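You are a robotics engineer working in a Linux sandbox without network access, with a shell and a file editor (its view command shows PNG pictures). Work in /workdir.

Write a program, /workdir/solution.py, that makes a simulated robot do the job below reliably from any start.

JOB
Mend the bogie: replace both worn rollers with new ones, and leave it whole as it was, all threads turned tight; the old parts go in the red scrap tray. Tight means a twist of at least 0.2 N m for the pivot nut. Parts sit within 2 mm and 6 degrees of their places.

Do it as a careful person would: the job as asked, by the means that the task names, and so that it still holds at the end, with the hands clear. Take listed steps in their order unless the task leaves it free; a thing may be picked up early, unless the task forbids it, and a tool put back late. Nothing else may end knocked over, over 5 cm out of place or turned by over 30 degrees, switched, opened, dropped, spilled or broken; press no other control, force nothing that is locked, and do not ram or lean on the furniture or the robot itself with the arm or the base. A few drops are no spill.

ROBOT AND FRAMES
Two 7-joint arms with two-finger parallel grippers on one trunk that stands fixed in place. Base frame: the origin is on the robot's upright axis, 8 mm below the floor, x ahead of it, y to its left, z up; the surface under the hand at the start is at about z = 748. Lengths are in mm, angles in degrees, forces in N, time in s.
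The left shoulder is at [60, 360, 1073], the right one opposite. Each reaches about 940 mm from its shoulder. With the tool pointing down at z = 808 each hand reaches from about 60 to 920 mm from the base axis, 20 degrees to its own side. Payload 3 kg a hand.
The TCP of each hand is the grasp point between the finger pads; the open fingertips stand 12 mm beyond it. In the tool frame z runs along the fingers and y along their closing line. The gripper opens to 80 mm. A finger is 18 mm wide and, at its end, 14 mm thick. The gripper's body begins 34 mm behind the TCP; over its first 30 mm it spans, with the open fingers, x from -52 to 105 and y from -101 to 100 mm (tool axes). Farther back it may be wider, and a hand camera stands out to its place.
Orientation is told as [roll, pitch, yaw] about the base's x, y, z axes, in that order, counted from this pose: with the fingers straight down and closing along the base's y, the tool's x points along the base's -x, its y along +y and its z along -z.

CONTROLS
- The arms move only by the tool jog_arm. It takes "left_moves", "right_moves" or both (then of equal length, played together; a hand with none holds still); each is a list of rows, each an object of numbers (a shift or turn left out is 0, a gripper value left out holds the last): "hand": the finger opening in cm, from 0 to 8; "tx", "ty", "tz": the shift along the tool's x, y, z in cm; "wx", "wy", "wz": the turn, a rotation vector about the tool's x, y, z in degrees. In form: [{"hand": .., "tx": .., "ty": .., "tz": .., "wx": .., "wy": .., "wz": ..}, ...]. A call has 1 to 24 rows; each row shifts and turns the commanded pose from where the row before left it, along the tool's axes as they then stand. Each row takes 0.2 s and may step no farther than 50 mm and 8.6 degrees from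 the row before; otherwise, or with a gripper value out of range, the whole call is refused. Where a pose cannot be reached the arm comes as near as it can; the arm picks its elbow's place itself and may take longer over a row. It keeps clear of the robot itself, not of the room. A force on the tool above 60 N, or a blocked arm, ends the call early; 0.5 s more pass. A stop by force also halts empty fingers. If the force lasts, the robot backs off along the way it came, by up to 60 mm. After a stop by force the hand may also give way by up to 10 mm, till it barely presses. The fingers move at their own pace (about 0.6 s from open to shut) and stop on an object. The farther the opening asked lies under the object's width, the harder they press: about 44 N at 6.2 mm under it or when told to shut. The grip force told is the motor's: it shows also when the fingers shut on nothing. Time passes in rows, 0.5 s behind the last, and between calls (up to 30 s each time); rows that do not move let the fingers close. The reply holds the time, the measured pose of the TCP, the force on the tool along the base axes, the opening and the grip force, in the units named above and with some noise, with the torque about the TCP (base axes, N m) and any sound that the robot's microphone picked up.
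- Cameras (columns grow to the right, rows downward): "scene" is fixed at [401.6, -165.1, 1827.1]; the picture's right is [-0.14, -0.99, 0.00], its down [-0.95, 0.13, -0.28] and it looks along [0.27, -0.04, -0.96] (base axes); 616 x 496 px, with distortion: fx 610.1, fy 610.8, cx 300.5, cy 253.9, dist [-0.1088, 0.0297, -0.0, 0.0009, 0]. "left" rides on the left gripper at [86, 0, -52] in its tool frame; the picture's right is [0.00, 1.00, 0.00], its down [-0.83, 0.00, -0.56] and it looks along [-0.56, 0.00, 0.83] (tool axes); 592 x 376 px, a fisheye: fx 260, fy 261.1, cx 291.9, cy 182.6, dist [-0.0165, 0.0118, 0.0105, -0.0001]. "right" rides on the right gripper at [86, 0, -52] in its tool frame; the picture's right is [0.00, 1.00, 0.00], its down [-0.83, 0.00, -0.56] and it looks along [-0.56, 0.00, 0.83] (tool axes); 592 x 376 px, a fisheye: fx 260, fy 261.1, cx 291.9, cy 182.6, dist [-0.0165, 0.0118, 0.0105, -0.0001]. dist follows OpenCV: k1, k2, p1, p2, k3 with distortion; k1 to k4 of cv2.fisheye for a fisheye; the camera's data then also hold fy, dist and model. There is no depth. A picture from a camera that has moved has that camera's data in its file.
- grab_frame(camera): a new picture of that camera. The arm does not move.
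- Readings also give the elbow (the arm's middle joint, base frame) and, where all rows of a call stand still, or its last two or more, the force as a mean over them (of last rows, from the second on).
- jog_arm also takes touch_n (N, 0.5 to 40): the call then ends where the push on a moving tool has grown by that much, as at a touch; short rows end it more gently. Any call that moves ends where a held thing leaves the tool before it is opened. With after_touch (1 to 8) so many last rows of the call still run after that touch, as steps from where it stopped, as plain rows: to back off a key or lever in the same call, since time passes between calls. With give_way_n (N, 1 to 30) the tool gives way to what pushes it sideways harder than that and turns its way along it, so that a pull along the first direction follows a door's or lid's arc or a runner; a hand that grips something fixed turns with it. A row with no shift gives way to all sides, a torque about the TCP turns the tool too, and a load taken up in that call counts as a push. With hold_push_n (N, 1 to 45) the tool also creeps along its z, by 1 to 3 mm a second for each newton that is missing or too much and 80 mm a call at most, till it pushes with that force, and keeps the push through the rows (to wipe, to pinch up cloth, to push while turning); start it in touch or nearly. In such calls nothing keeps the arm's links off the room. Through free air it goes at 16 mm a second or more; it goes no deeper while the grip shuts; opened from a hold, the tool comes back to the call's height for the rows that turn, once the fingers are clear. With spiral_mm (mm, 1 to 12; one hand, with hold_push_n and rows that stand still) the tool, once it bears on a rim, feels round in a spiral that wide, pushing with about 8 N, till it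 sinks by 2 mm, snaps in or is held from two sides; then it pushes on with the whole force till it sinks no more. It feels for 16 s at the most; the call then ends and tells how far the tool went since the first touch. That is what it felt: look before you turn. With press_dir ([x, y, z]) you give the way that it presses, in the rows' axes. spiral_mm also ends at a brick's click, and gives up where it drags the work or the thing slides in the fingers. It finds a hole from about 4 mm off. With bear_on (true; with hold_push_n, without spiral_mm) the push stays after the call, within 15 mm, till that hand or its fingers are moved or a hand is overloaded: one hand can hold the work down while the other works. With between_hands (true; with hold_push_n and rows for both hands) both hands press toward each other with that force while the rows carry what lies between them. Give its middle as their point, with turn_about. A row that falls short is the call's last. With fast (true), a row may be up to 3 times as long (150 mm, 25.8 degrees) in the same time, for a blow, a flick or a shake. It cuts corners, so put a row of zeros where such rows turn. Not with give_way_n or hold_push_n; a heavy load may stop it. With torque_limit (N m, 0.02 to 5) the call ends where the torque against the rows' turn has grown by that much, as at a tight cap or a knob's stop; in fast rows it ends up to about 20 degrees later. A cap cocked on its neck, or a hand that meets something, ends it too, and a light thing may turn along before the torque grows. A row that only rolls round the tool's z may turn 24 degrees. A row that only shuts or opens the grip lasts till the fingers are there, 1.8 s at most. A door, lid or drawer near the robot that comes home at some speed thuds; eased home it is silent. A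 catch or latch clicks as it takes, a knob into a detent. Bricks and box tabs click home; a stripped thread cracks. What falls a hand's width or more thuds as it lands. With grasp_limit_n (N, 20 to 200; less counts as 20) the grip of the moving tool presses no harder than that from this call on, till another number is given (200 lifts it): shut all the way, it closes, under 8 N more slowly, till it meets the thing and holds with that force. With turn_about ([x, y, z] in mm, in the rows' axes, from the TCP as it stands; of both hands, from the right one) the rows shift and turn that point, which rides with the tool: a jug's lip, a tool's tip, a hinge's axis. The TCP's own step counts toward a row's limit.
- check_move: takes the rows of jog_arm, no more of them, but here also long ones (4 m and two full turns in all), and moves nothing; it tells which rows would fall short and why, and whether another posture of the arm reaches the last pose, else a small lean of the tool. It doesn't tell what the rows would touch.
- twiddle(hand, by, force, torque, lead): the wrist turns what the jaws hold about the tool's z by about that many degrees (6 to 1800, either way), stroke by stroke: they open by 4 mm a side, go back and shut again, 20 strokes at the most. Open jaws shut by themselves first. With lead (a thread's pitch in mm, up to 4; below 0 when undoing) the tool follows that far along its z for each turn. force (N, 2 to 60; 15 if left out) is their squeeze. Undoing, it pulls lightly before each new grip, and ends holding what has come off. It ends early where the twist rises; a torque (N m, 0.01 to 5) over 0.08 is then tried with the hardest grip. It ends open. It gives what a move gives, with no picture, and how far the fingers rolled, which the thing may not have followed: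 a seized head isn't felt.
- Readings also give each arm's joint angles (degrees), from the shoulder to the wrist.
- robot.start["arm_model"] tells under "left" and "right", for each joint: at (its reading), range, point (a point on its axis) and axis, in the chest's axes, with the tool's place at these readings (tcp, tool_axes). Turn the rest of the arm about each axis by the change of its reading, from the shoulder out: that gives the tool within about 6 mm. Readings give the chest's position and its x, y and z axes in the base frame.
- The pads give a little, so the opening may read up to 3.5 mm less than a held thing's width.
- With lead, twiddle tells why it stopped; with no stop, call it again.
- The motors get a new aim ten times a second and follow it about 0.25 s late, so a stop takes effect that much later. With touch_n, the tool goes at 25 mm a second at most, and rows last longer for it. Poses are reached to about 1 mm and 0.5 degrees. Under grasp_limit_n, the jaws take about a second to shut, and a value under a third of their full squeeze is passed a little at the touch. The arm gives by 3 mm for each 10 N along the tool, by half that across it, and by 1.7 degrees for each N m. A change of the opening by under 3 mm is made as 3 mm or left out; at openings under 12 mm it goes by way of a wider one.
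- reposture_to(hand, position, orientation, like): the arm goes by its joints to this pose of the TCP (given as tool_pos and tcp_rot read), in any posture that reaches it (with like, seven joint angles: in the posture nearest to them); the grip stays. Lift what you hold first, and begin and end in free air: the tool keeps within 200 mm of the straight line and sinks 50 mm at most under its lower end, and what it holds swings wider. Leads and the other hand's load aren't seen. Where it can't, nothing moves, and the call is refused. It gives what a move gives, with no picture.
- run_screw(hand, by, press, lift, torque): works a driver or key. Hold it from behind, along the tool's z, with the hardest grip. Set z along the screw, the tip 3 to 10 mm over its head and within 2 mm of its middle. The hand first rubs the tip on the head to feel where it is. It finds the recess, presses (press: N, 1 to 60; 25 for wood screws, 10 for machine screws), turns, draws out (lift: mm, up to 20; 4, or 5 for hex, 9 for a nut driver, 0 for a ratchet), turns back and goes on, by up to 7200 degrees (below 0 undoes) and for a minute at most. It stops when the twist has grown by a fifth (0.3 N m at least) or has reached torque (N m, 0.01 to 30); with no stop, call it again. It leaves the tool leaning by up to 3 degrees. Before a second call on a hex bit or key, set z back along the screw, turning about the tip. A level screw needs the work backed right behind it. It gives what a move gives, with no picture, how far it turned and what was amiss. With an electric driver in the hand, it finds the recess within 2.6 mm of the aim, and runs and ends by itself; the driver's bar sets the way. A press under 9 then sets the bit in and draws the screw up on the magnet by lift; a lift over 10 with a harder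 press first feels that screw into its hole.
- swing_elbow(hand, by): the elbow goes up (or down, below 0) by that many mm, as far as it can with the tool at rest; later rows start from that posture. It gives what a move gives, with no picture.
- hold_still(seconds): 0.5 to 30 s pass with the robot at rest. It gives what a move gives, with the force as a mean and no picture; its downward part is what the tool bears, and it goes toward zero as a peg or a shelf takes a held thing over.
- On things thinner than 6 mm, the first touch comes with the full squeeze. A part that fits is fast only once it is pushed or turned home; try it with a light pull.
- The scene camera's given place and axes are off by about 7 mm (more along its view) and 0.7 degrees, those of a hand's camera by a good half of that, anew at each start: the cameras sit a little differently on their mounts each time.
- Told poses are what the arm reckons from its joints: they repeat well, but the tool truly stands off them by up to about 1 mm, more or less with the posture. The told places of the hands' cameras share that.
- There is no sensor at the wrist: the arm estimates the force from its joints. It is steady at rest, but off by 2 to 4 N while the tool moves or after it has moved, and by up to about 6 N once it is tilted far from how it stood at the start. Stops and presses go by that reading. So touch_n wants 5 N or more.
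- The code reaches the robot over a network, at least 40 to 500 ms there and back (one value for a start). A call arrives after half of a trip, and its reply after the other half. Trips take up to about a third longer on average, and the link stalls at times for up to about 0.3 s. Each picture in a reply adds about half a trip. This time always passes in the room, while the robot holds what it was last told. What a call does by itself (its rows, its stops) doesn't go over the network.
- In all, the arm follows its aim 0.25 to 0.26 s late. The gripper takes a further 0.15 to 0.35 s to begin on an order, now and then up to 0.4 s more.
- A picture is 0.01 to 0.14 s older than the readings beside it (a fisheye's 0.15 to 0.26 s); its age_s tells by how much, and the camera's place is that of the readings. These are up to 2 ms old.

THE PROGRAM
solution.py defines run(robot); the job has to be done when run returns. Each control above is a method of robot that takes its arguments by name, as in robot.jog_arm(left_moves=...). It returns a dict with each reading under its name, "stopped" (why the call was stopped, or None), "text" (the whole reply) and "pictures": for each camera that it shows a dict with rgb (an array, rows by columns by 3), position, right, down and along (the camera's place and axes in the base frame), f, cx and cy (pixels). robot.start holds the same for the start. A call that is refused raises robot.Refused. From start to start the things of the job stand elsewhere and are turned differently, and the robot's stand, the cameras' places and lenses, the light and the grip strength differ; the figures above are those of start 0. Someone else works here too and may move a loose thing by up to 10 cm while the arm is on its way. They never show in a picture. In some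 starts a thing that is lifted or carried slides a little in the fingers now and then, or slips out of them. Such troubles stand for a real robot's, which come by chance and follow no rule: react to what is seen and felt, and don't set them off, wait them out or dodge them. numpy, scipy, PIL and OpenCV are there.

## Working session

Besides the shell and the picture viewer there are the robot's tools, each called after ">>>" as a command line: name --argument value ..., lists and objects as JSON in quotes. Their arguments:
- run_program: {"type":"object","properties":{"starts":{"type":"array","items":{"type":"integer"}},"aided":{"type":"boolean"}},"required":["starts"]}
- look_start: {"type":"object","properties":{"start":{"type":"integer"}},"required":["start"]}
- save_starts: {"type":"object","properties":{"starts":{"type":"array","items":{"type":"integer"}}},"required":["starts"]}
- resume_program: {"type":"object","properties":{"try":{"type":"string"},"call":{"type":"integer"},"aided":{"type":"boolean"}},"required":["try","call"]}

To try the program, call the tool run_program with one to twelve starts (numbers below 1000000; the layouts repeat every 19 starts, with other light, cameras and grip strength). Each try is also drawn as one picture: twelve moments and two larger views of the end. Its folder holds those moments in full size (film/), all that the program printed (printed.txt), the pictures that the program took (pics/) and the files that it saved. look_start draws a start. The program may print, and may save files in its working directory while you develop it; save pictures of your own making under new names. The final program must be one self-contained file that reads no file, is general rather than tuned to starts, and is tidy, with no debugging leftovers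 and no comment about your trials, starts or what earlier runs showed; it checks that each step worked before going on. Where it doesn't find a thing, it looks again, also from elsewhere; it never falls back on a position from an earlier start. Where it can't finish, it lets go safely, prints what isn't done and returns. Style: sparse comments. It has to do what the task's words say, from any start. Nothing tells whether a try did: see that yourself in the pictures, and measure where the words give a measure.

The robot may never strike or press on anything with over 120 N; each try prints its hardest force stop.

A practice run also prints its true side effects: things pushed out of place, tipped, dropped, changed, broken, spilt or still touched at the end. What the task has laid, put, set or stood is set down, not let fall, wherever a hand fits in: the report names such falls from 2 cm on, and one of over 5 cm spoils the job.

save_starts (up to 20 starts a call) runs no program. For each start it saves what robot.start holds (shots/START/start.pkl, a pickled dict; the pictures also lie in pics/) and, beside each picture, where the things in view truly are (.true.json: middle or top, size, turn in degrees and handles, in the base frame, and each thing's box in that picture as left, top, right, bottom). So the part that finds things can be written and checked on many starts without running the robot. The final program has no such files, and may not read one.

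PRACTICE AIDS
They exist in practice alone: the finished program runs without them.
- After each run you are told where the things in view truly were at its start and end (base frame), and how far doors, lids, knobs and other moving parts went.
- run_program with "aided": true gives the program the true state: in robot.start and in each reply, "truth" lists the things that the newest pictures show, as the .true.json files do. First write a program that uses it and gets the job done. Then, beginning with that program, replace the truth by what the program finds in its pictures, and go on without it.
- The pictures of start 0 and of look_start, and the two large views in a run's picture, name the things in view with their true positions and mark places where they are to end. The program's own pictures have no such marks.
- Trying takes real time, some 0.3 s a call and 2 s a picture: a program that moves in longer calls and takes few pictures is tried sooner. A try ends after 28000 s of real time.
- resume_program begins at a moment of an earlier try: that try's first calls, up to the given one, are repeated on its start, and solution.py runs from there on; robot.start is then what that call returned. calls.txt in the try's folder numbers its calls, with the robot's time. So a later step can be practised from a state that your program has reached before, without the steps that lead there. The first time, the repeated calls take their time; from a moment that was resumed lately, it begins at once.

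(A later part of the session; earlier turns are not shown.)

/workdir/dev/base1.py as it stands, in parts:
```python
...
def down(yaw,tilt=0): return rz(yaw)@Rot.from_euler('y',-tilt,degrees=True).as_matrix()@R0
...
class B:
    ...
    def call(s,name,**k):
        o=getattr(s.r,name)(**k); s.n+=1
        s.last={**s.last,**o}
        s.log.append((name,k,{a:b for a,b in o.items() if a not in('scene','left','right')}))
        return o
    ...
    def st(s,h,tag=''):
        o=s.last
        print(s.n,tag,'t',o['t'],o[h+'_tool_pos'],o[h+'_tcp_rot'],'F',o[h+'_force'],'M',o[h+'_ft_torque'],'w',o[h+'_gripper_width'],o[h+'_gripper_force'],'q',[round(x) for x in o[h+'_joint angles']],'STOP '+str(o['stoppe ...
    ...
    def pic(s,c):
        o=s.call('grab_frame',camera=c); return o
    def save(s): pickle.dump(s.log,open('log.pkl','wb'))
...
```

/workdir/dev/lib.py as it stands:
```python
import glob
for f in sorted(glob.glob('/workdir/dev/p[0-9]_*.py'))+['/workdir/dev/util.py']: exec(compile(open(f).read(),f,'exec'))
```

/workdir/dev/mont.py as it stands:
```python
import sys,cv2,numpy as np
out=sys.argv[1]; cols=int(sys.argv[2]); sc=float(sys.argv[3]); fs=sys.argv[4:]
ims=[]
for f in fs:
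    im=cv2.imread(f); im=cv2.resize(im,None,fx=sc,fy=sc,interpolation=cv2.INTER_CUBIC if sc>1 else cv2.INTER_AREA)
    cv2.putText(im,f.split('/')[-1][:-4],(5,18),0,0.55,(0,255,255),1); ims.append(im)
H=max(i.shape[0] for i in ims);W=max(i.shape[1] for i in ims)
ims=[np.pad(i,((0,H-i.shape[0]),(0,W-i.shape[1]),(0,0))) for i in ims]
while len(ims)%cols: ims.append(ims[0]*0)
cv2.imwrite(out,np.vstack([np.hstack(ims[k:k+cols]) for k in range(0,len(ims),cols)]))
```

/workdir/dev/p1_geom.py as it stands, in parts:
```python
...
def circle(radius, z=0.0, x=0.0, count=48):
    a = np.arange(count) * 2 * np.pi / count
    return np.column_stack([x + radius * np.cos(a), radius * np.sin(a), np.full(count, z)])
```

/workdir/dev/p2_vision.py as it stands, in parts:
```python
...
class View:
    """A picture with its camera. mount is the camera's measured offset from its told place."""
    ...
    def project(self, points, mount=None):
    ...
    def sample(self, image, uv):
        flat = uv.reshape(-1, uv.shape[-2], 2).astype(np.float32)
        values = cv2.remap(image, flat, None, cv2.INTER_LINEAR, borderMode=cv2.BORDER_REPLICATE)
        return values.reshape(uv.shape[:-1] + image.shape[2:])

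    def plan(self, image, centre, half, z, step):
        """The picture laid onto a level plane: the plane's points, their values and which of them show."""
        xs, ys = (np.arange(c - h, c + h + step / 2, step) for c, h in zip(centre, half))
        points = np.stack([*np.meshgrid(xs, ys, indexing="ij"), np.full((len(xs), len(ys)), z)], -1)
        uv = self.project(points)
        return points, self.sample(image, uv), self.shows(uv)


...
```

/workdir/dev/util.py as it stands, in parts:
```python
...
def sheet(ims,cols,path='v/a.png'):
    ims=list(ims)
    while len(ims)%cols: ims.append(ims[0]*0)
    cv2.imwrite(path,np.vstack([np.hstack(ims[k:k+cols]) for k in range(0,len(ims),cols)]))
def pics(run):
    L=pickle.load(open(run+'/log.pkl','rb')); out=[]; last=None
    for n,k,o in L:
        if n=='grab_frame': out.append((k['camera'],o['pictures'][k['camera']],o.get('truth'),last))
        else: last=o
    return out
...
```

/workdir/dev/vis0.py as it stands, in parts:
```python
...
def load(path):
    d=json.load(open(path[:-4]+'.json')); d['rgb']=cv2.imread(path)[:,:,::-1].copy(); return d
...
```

View /workdir/v/a.png

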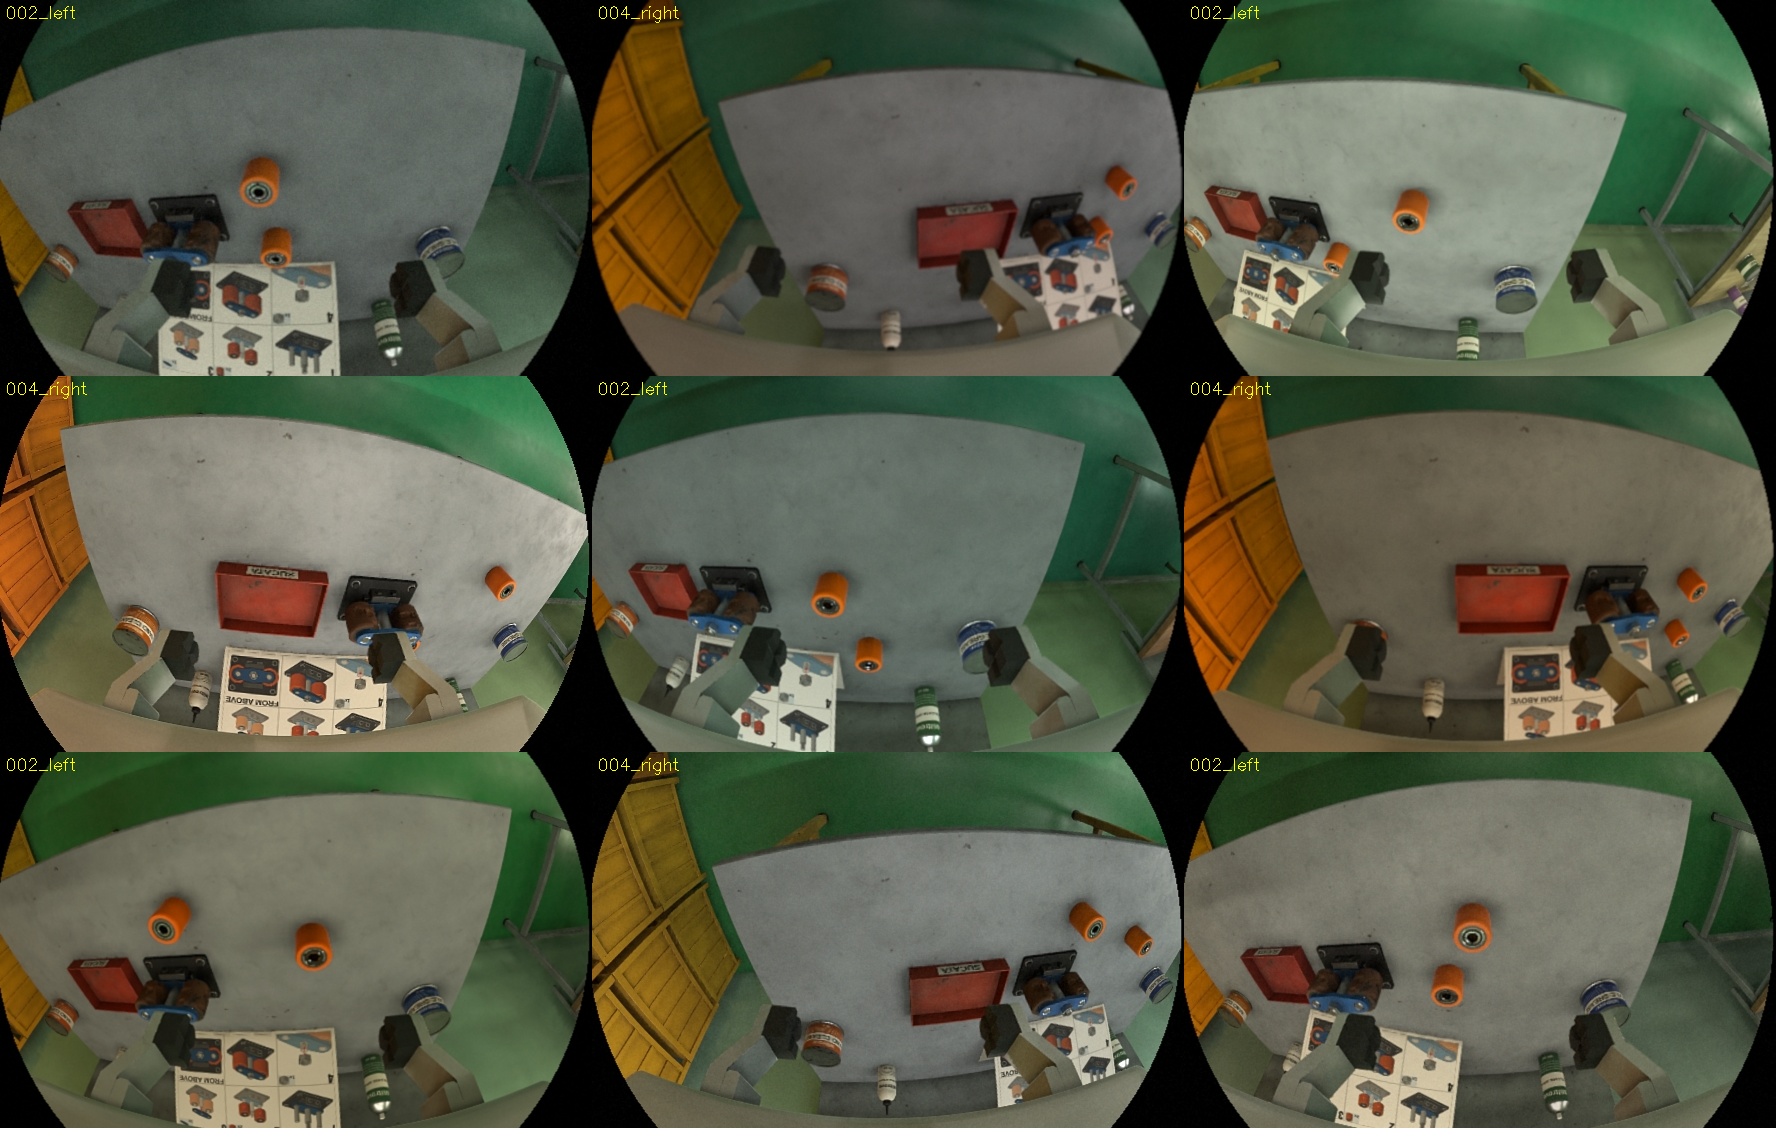

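View /workdir/v/b.png

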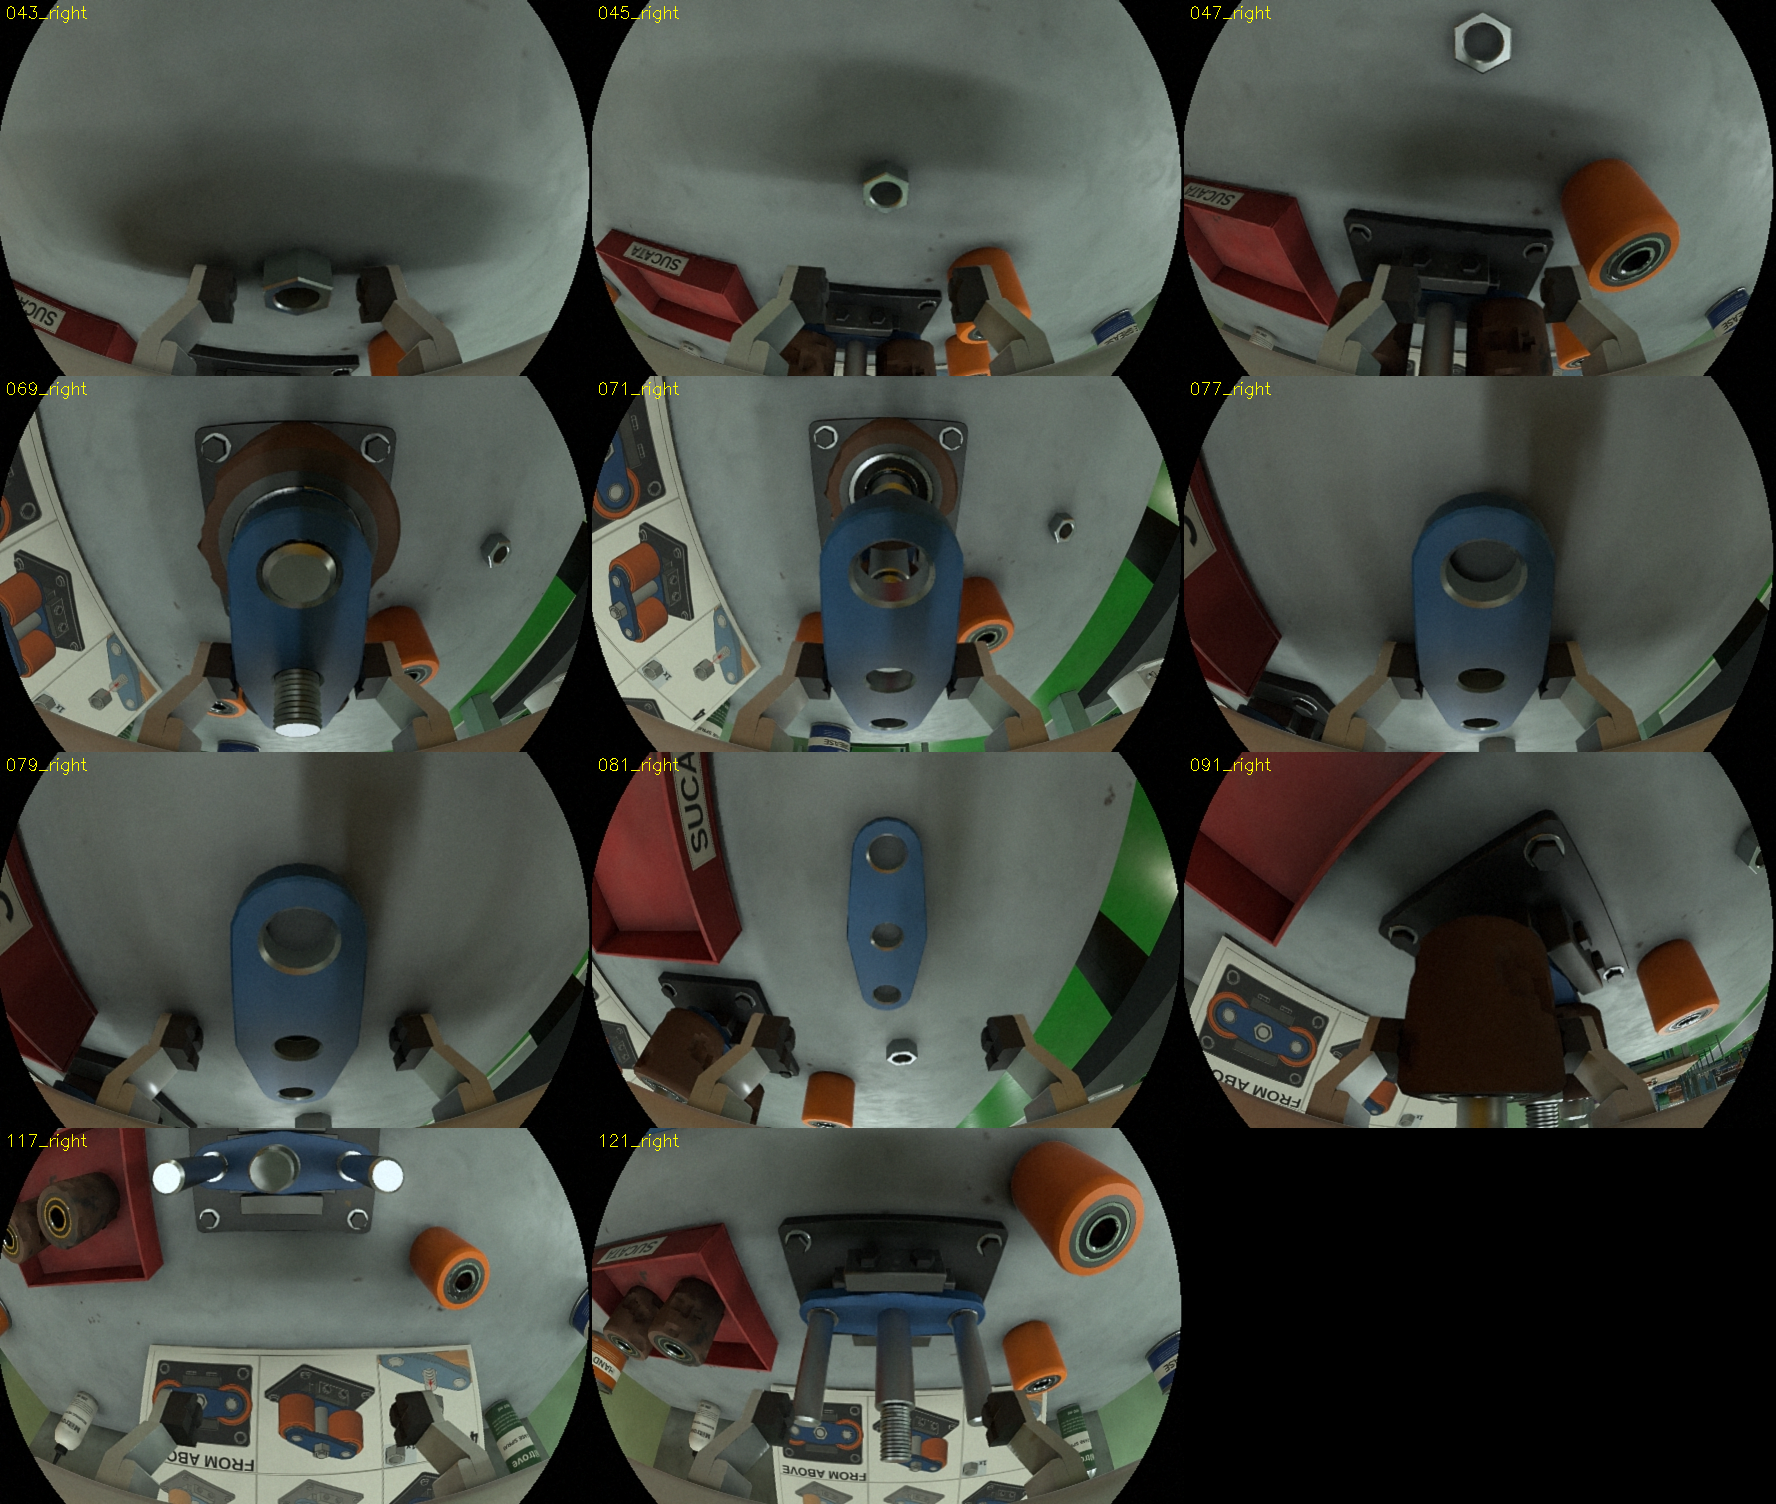

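```bash
cd /workdir; grep -n "go \[7[34]" runs/005_start0/printed.txt | cut -c1-230 | tail -40; ls runs/005_start0/film | head -20; python3 - <<'E'
import pickle
s=pickle.load(open('shots/0/start.pkl','rb'))
print(s.keys()); print(s['arm_model']['right'])
E
```

```text
00_72s.png
01_150s.png
02_196s.png
03_208s.png
04_219s.png
05_231s.png
06_231s.png
07_245s.png
08_260s.png
09_274s.png
10_290s.png
11_295s.png
dict_keys(['stopped', 'text', 't', 'left_tool_pos', 'left_tcp_rot', 'left_force', 'left_ft_torque', 'left_gripper_width', 'left_gripper_force', 'left_joint angles', 'left_elbow', 'right_tool_pos', 'right_tcp_rot', 'right_force', 'right_ft_torque', 'right_gripper_width', 'right_gripper_force', 'right_joint angles', 'right_elbow', 'chest position', 'chest axes', 'pictures', 'arm_model'])
{'at': [-3.04, -14.67, 0.2, 130.9, 0.04, 63.83, -2.89], 'range': [[-164.0, 164.0], [-99.0, 99.0], [-164.0, 164.0], [6.0, 174.0], [-164.0, 164.0], [-33.0, 179.0], [-209.0, 119.0]], 'point': [[60.0, -360.0, 0.0], [60.0, -360.0, 0.0], [-19.9, -355.8, 305.7], [59.8, -359.7, 326.6], [440.2, -378.7, 230.9], [440.2, -378.7, 230.9], [528.0, -383.1, 123.8]], 'axis': [[0.0, 0.0, 1.0], [0.0531, 0.9986, 0.0], [-0.2529, 0.0135, 0.9674], [0.0497, 0.9988, -0.0009], [0.8959, -0.045, -0.4419], [0.05, 0.9988, -0.0002], [-0.001, -0.0002, -1.0]], 'slides': [False, False, False, False, False, False, False], 'tcp': [527.9, -383.1, 23.8], 'tool_axes': [[-1.0, -0.0004, 0.001], [-0.0004, 1.0, -0.0002], [-0.001, -0.0002, -1.0]]}
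```

```bash
cd /workdir; cut -c1-200 runs/005_start0/printed.txt | tail -42; python3 dev/mont.py v/a.png 3 1 runs/005_start0/film/{04,06,07,08,09,10}*.png
```

```text
36 go [ 740. -228.  930.] t 238.6 [739.9, -228.0, 930.3] [-0.1, -0.3, 83.0] F [0.0, 0.8, -2.9] M [-0.07, -0.02, -0.03] w 45.6 43.8 q [-4, 35, 18, 92, -12, 55, -65] 
37 go [ 570. -330.  930.] t 240.4 [570.5, -330.9, 930.2] [0.0, 0.0, 83.0] F [1.1, 0.5, -2.3] M [-0.01, 0.17, 0.06] w 45.6 44.3 q [-16, 6, 19, 134, -3, 40, -77] 
38 go [ 570. -330.  780.] t 242.6 [569.8, -330.3, 780.6] [0.0, 0.0, 83.0] F [0.5, 0.4, -3.9] M [-0.05, 0.06, 0.08] w 45.6 43.5 q [-11, 27, 12, 133, -16, 21, -68] 
39 go [ 570. -330.  745.] t 245.1 [569.7, -330.3, 760.3] [0.0, 0.0, 83.0] F [1.8, -0.3, -1.3] M [-0.03, 0.18, 0.18] w 45.6 43.6 q [-10, 30, 11, 132, -17, 19, -67] STOP stopped in row 9 (right hand): t
   -> {'stopped': "stopped in row 9 (right hand): the force on the tool changed by as much as was asked; the commanded pose now lies on the row's line, as far along as the tool got", 't': 245.1, "righ
   truth side plate [570.0, -331.0, 757.0] -96.0 0
41 grip 80 t 246.5 [569.9, -330.3, 760.4] [0.0, 0.0, 83.0] F [1.6, -0.2, 1.6] M [-0.04, 0.16, 0.14] w 79.4 0.1 q [-10, 30, 11, 132, -17, 19, -67] 
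   truth side plate [570.0, -331.0, 753.0] -97.0 0
43 go [ 570. -330.  830.] t 247.8 [569.6, -329.4, 830.3] [0.0, 0.0, 83.0] F [0.8, 0.1, 1.2] M [-0.05, 0.08, -0.06] w 79.4 0.0 q [-14, 20, 16, 135, -12, 27, -71] 
45 go [ 570. -330.  930.] t 249.3 [569.3, -330.9, 929.9] [0.0, 0.0, 83.0] F [-0.4, 0.3, 1.4] M [0.01, 0.06, -0.09] w 79.4 0.0 q [-16, 6, 20, 135, -3, 40, -77] 
46 go [ 820. -228.  920.] t 252.4 [821.0, -226.8, 919.3] [-0.1, 0.2, -7.0] F [-0.9, -0.6, 1.3] M [-0.04, -0.13, 0.04] w 79.4 0.1 q [7, 52, 5, 61, -4, 67, 19] 
48 go [ 734.2 -275.6  920. ] t 255.2 [734.0, -275.9, 920.4] [0.0, -15.1, 45.1] F [1.3, 0.5, 1.6] M [0.04, 0.18, 0.07] w 79.4 0.0 q [-14, 30, 21, 107, -1, 34, -41] 
50 go [ 734.2 -275.6  830. ] t 257.1 [734.4, -275.6, 829.5] [0.0, -15.0, 45.0] F [0.9, -0.4, 1.5] M [-0.01, 0.06, 0.07] w 79.4 0.0 q [-12, 39, 19, 106, -3, 25, -40] 
52 grip 0 t 259.5 [734.2, -275.4, 829.7] [0.0, -15.0, 45.0] F [1.0, -0.4, 1.3] M [-0.01, 0.06, 0.07] w 57.8 43.7 q [-12, 39, 19, 106, -3, 25, -40] 
54 go [ 734.2 -275.6  930. ] t 262.6 [734.2, -276.0, 930.0] [0.0, -15.0, 45.0] F [1.2, -0.2, -4.5] M [0.04, 0.02, -0.09] w 57.8 44.1 q [-14, 28, 21, 107, 0, 35, -41] 
   truth worn roller [745.0, -181.0, 816.0] -97.0 0
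   truth worn roller [734.0, -277.0, 916.0] -97.0 0
56 go [ 725. -490.  930.] t 264.8 [725.2, -489.8, 929.8] [-0.2, -14.9, 0.3] F [0.2, 1.0, -2.3] M [-0.03, 0.03, 0.04] w 57.8 43.8 q [-16, 26, 5, 110, 1, 30, -13] 
57 go [ 725. -490.  815.] t 266.2 [725.5, -490.0, 815.1] [0.0, -15.1, -0.3] F [0.8, 1.2, -3.0] M [-0.08, 0.05, -0.04] w 57.8 44.4 q [-16, 38, 4, 108, 1, 18, -13] 
58 go [ 725. -490.  780.] t 268.7 [725.3, -490.0, 795.7] [0.0, -15.1, -0.3] F [-0.3, 0.9, -1.9] M [-0.1, 0.05, 0.15] w 57.8 43.8 q [-16, 41, 4, 108, 1, 17, -13] STOP stopped in row 9 (right hand): the
   -> {'stopped': "stopped in row 9 (right hand): the force on the tool changed by as much as was asked; the commanded pose now lies on the row's line, as far along as the tool got", 't': 268.7, "righ
59 grip 80 t 269.9 [725.4, -490.0, 795.8] [0.0, -15.1, -0.3] F [0.0, 1.3, 0.8] M [-0.13, 0.08, 0.14] w 79.4 0.0 q [-16, 41, 4, 108, 1, 17, -13] 
   truth worn roller [745.0, -181.0, 816.0] -97.0 0
   truth worn roller [725.0, -490.0, 782.0] -142.0 0
61 go [ 725. -490.  930.] t 271.6 [723.9, -490.4, 929.2] [0.0, -15.0, -0.3] F [0.4, -0.6, -1.1] M [0.07, 0.0, 0.08] w 79.4 0.0 q [-16, 26, 5, 110, 2, 30, -13] 
62 go [ 745.8 -180.4  920. ] t 273.9 [746.3, -180.2, 921.6] [0.0, -14.9, 45.2] F [-0.6, -0.5, 0.4] M [0.04, -0.14, 0.0] w 79.4 0.1 q [-4, 34, 19, 100, -4, 36, -31] 
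64 go [ 745.8 -180.4  830. ] t 275.8 [746.2, -179.5, 830.3] [0.1, -15.0, 45.1] F [-0.5, 0.3, 3.0] M [-0.01, 0.01, 0.15] w 79.4 0.1 q [-2, 43, 17, 99, -6, 27, -30] 
66 grip 0 t 277.8 [746.5, -179.4, 830.6] [-0.1, -15.1, 44.7] F [0.2, 1.1, 4.7] M [-0.04, -0.1, 0.08] w 57.8 44.0 q [-2, 43, 17, 99, -6, 27, -30] 
68 go [ 745.8 -180.4  930. ] t 280.7 [744.9, -181.3, 928.6] [0.0, -15.2, 44.6] F [1.1, 0.4, -3.4] M [0.03, 0.05, -0.05] w 57.4 43.9 q [-4, 32, 19, 100, -4, 36, -30] 
   truth worn roller [744.0, -182.0, 914.0] -98.0 0
   truth worn roller [725.0, -490.0, 782.0] -142.0 0
70 go [ 732. -410.  930.] t 283.0 [733.3, -409.8, 929.6] [0.0, -15.0, -0.1] F [1.2, 0.8, -2.7] M [-0.11, 0.21, 0.01] w 57.4 43.8 q [-8, 25, 4, 110, -1, 29, -4] 
71 go [ 732. -410.  815.] t 284.2 [732.3, -409.3, 816.0] [0.1, -15.2, 0.1] F [0.3, 0.9, -2.4] M [-0.11, 0.08, 0.01] w 57.4 44.2 q [-7, 38, 3, 110, -1, 18, -4] 
72 go [ 732. -410.  780.] t 286.8 [733.4, -410.3, 796.7] [0.1, -15.1, 0.1] F [-0.4, 1.3, -2.2] M [-0.16, 0.01, 0.18] w 57.4 43.9 q [-7, 40, 3, 108, -2, 16, -4] STOP stopped in row 9 (right hand): the 
   -> {'stopped': "stopped in row 9 (right hand): the force on the tool changed by as much as was asked; the commanded pose now lies on the row's line, as far along as the tool got", 't': 286.8, "righ
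73 grip 80 t 288.1 [732.4, -410.2, 797.1] [0.0, -15.0, 0.1] F [-0.4, 1.7, 1.4] M [-0.17, 0.05, 0.07] w 80.2 0.1 q [-7, 40, 3, 109, -2, 16, -4] 
   truth worn roller [731.0, -410.0, 782.0] -143.0 0
   truth worn roller [726.0, -500.0, 782.0] -142.0 0
75 go [ 732. -410.  930.] t 289.7 [731.1, -410.1, 929.4] [0.1, -15.0, 0.1] F [0.3, 1.4, 1.5] M [-0.17, 0.04, -0.08] w 80.2 0.1 q [-8, 25, 4, 111, -1, 29, -4] 
76 go [ 820. -228.  920.] t 291.6 [820.2, -227.8, 921.3] [0.0, -0.1, -6.7] F [-0.2, 1.6, 0.5] M [-0.26, -0.08, 0.05] w 80.2 0.1 q [8, 51, 3, 62, -3, 66, 18] 
78 go [ 740. -228.  920.] t 293.1 [739.7, -228.1, 918.3] [0.1, -0.2, -7.1] F [0.6, -0.5, 0.7] M [0.09, 0.19, 0.06] w 80.2 0.2 q [8, 34, 4, 92, -2, 53, 20] 
80 go [ 700. -228.  870.] t 294.5 [699.9, -227.7, 870.4] [-0.2, -14.8, -6.8] F [1.0, -0.4, 2.0] M [0.15, 0.14, 0.22] w 80.2 0.1 q [13, 29, -2, 115, -11, 23, 28] 
```

View /workdir/v/a.png

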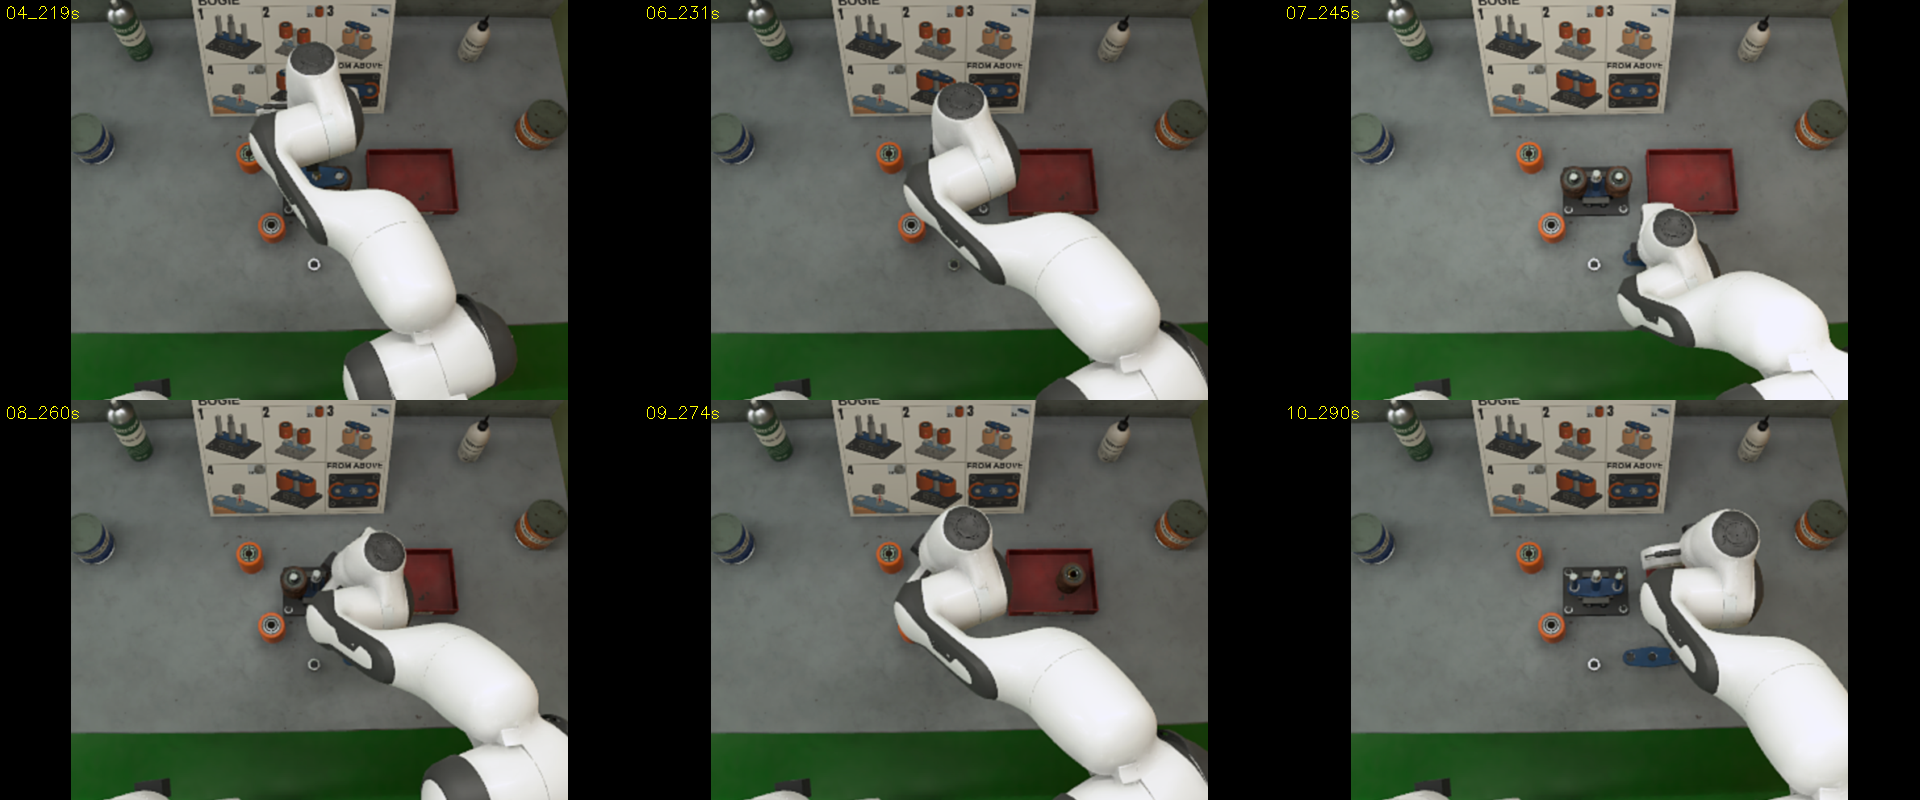

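```bash
cd /workdir; cat > dev/e8.py <<'E'
def run(robot):
    b=B(robot)
    def go(h,p,R):
        rows=b.rows(h,np.array(p,float),R,45)+[{'tx':0}]*2
        for i in range(0,len(rows),24): o=b.call('jog_arm',**{h+'_moves':rows[i:i+24]})
        b.st(h,'go %s'%np.round(p))
    go('left',[520,250,1060],down(-90,56))
    go('right',[520,-100,1100],down(0))
    go('left',[520,120,1000],down(-90,56))
    for y in (0,90,-90,45):
        go('right',[520,-100,1000],down(y)); b.pic('left')
    o=b.call('check_move',right_moves=[{'tx':-50},{'tz':3}]); print(o)
    b.save()
E
cat dev/base1.py dev/e8.py > solution.py
```

```text
(no output)
```

>>> run_program --starts '[0]' --aided true

```text
start 0: the program ran to its end; ended at 28 s after 13 calls; force stops 0; side effects: none; picture: runs/010_start0/film.png
truly, at the start (base frame, mm): side plate middle [740.0, -228.0, 852.0], turned -97.0 degrees; new roller middle [660.0, -120.0, 778.0], turned -164.0 degrees; new roller middle [831.0, -90.0, 778.0], turned -111.0 degrees; pivot nut middle [740.0, -228.0, 865.0], turned -97.0 degrees; worn roller middle [745.0, -181.0, 816.0], turned -97.0 degrees; worn roller middle [734.0, -276.0, 816.0], turned -97.0 degrees; red scrap tray top [728.0, -449.0, 752.0], turned -97.0 degrees; red steel tray middle [728.0, -449.0, 766.0], turned -97.0 degrees
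truly, at the end (base frame, mm): side plate middle [740.0, -228.0, 852.0], turned -97.0 degrees; new roller middle [660.0, -120.0, 778.0], turned -164.0 degrees; new roller middle [831.0, -90.0, 778.0], turned -111.0 degrees; pivot nut middle [740.0, -228.0, 865.0], turned -97.0 degrees; worn roller middle [745.0, -181.0, 816.0], turned -97.0 degrees; worn roller middle [734.0, -276.0, 816.0], turned -97.0 degrees; red scrap tray top [728.0, -449.0, 752.0], turned -97.0 degrees
1 go [ 520  250 1060] t 4.8 [520.6, 250.2, 1060.9] [0.1, -56.2, -90.2] F [1.2, 1.1, 0.4] M [-0.11, -0.51, -0.11] w 80.2 0.1 q [82, -57, -79, 142, 1, 45, -84] 
2 go [ 520 -100 1100] t 7.3 [520.3, -100.1, 1099.3] [0.0, 0.1, 0.0] F [-0.6, 0.3, -0.1] M [-0.05, -0.12, -0.05] w 80.2 0.0 q [10, -5, 19, 120, 2, 65, 28] 
3 go [ 520  120 1000] t 9.2 [519.3, 119.7, 999.1] [-0.1, -55.8, -89.7] F [0.4, 0.2, -0.4] M [-0.04, -0.42, 0.13] w 80.2 0.1 q [106, -53, -90, 144, 3, 23, -83] 
4 go [ 520 -100 1000] t 10.8 [519.5, -99.9, 1000.4] [0.0, 0.1, 0.0] F [-1.6, 1.1, 0.8] M [-0.13, -0.24, 0.03] w 80.2 0.0 q [10, 2, 19, 128, -1, 51, 30] 
6 go [ 520 -100 1000] t 14.5 [520.3, -99.8, 999.8] [0.0, 0.0, 89.9] F [0.1, 1.1, 1.4] M [-0.23, -0.05, 0.07] w 80.2 0.0 q [9, 2, 20, 128, -1, 51, -60] 
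9 go [ 520 -100 1000] t 23.1 [520.1, -100.1, 999.7] [0.3, -0.2, -89.9] F [0.0, 1.7, 1.3] M [-0.2, -0.03, 0.08] w 80.2 0.1 q [113, 38, -91, 125, 44, 64, 89] 
11 go [ 520 -100 1000] t 27.8 [520.0, -100.1, 999.7] [0.3, 0.1, 45.2] F [0.7, -0.4, -0.7] M [0.0, 0.06, 0.06] w 80.2 0.0 q [107, 8, -78, 128, 10, 52, -23] 
{'stopped': None, 'text': 'right hand would fall short: row 1, 2 (row 1: the arm is stretched; short by 228.0 mm and 0.0 degrees; no clear posture reaches the last pose from here)', 'right hand would fall short': 'row 1, 2 (row 1: the arm is stretched; short by 228.0 mm and 0.0 degrees; no clear posture reaches the last pose from here)', 'truth': [{'name': 'side plate', 'centre': [740.0, -228.0, 852.0], 'size': [130.0, 46.0, 10.0], 'yaw': -97.0, 'tilt': 0, 'foot_top_z': [847.0, 857.0]}, {'name': 'new roller', 'centre': [660.0, -120.0, 778.0], 'size': [58.0, 58.0, 60.0], 'yaw': -164.0, 'tilt': 0, 'foot_top_z': [748.0, 808.0]}, {'name': 'new roller', 'centre': [831.0, -90.0, 778.0], 'size': [58.0, 58.0, 60.0], 'yaw': -111.0, 'tilt': 0, 'foot_top_z': [748.0, 808.0]}, {'name': 'pivot nut', 'centre': [740.0, -228.0, 865.0], 'size': [29.0, 25.0, 15.0], 'yaw': -97.0, 'tilt': 0, 'foot_top_z': [857.0, 872.0]}, {'name': 'worn roller', 'centre': [745.0, -181.0, 816.0], 'size': [58.0, 58.0, 60.0], 'yaw': -97.0, 'tilt': 0, 'foot_top_z': [786.0, 846.0]}, {'name': 'worn roller', 'centre': [734.0, -276.0, 816.0], 'size': [58.0, 58.0, 60.0], 'yaw': -97.0, 'tilt': 0, 'foot_top_z': [786.0, 846.0]}, {'name': 'red scrap tray', 'top': [728.0, -449.0, 752.0], 'size': [192.0, 142.0], 'yaw': -97.0}], 'pictures': {}}
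```

```bash
cd /workdir; cat > dev/t.py <<'E'
from lib import *
ps=pics('runs/010_start0'); ims=[]
for k,(c,p,_,last) in enumerate(ps):
    v=View(p,np.zeros(6)); P=np.array(last['right_tool_pos']); R=Rotation.from_euler('xyz',last['right_tcp_rot'],degrees=True).as_matrix()@FINGERS_DOWN
    a=[0,1,1,0][k]
    us=np.arange(-130,130.1,0.3); zs=np.arange(-180,40,0.3)
    U,Z=np.meshgrid(us,zs)
    pts=P+U[...,None]*R[:,a]+Z[...,None]*R[:,2]
    im=v.sample(np.ascontiguousarray(p['rgb'][:,:,::-1]),v.project(pts)); im=np.clip(im*1.5,0,255).astype(np.uint8)
    for u in range(-120,121,20): 
        x=int((u+130)/0.3); cv2.line(im,(x,0),(x,im.shape[0]),(0,255,255) if u==0 else (0,120,0),1); cv2.putText(im,str(u),(x,12),0,0.4,(0,255,255))
    for z in range(-160,21,20):
        y=int((z+180)/0.3); cv2.line(im,(0,y),(im.shape[1],y),(0,255,255) if z==0 else (0,120,0),1); cv2.putText(im,str(z),(0,y),0,0.4,(0,255,255))
    ims.append(im)
sheet(ims,2)
E
python3 dev/t.py
```

```text
(no output)
```

View /workdir/v/a.png

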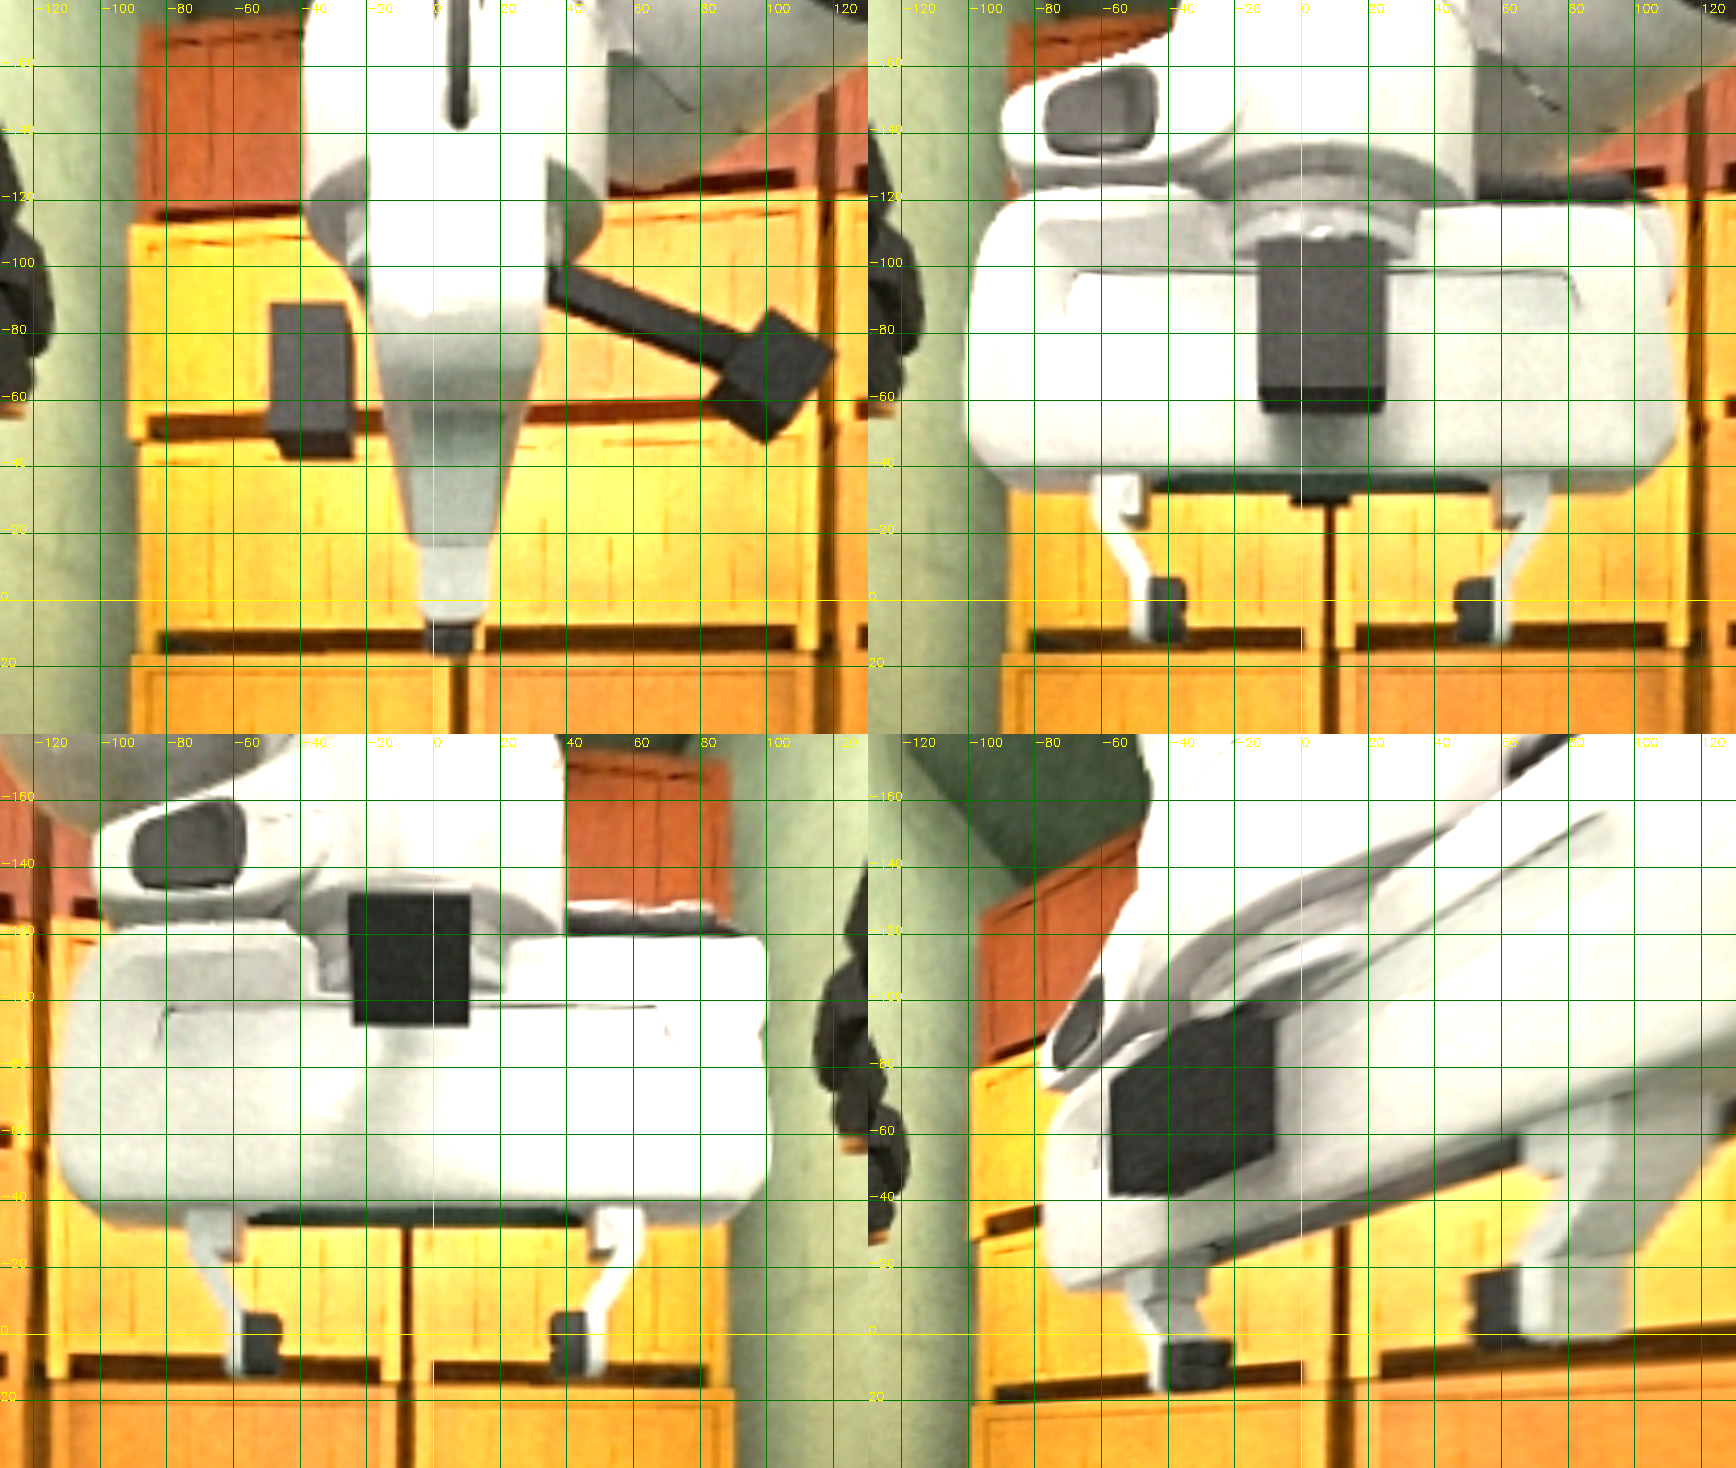

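```bash
cd /workdir; cat > dev/t.py <<'E'
from lib import *
ims=[]
for k in range(19):
    s=pickle.load(open(f'shots/{k}/start.pkl','rb')); tr=json.load(open(glob.glob(f'shots/{k}/pics/*scene*.true.json')[0]))['things']
    al=[]
    for f in glob.glob(f'shots/{k}/pics/*.true.json'): al+=json.load(open(f))['things']
    pl=[t for t in al if t['name']=='side plate'][0]; C=np.array(pl['centre']); T=C[2]-104
    v=View(s['pictures']['scene'],np.zeros(6))
    P,im,ok=v.plan(v.rgb,(C[0],C[1]+50),(380,440),T,2.3)
    im=np.clip(im[::-1,::-1,::-1]*1.3,0,255).astype(np.uint8).copy()
    def px(p): return int((C[1]+50+440-p[1])/2.3),int((C[0]+380-p[0])/2.3)
    for d in (100,150,200): cv2.line(im,px(C+[d,400,0]),px(C+[d,-400,0]),(0,255,0),1)
    cv2.circle(im,px(C),3,(0,255,255),-1)
    for t in al:
        if t['name']=='new roller': cv2.circle(im,px(t['centre']),13,(255,255,0),1)
    cv2.putText(im,f'{k} {C[:2]}',(2,320),0,0.5,(0,255,255))
    ims.append(im[:330,:383])
sheet(ims,5)
E
python3 dev/t.py
```

```text
(no output)
```

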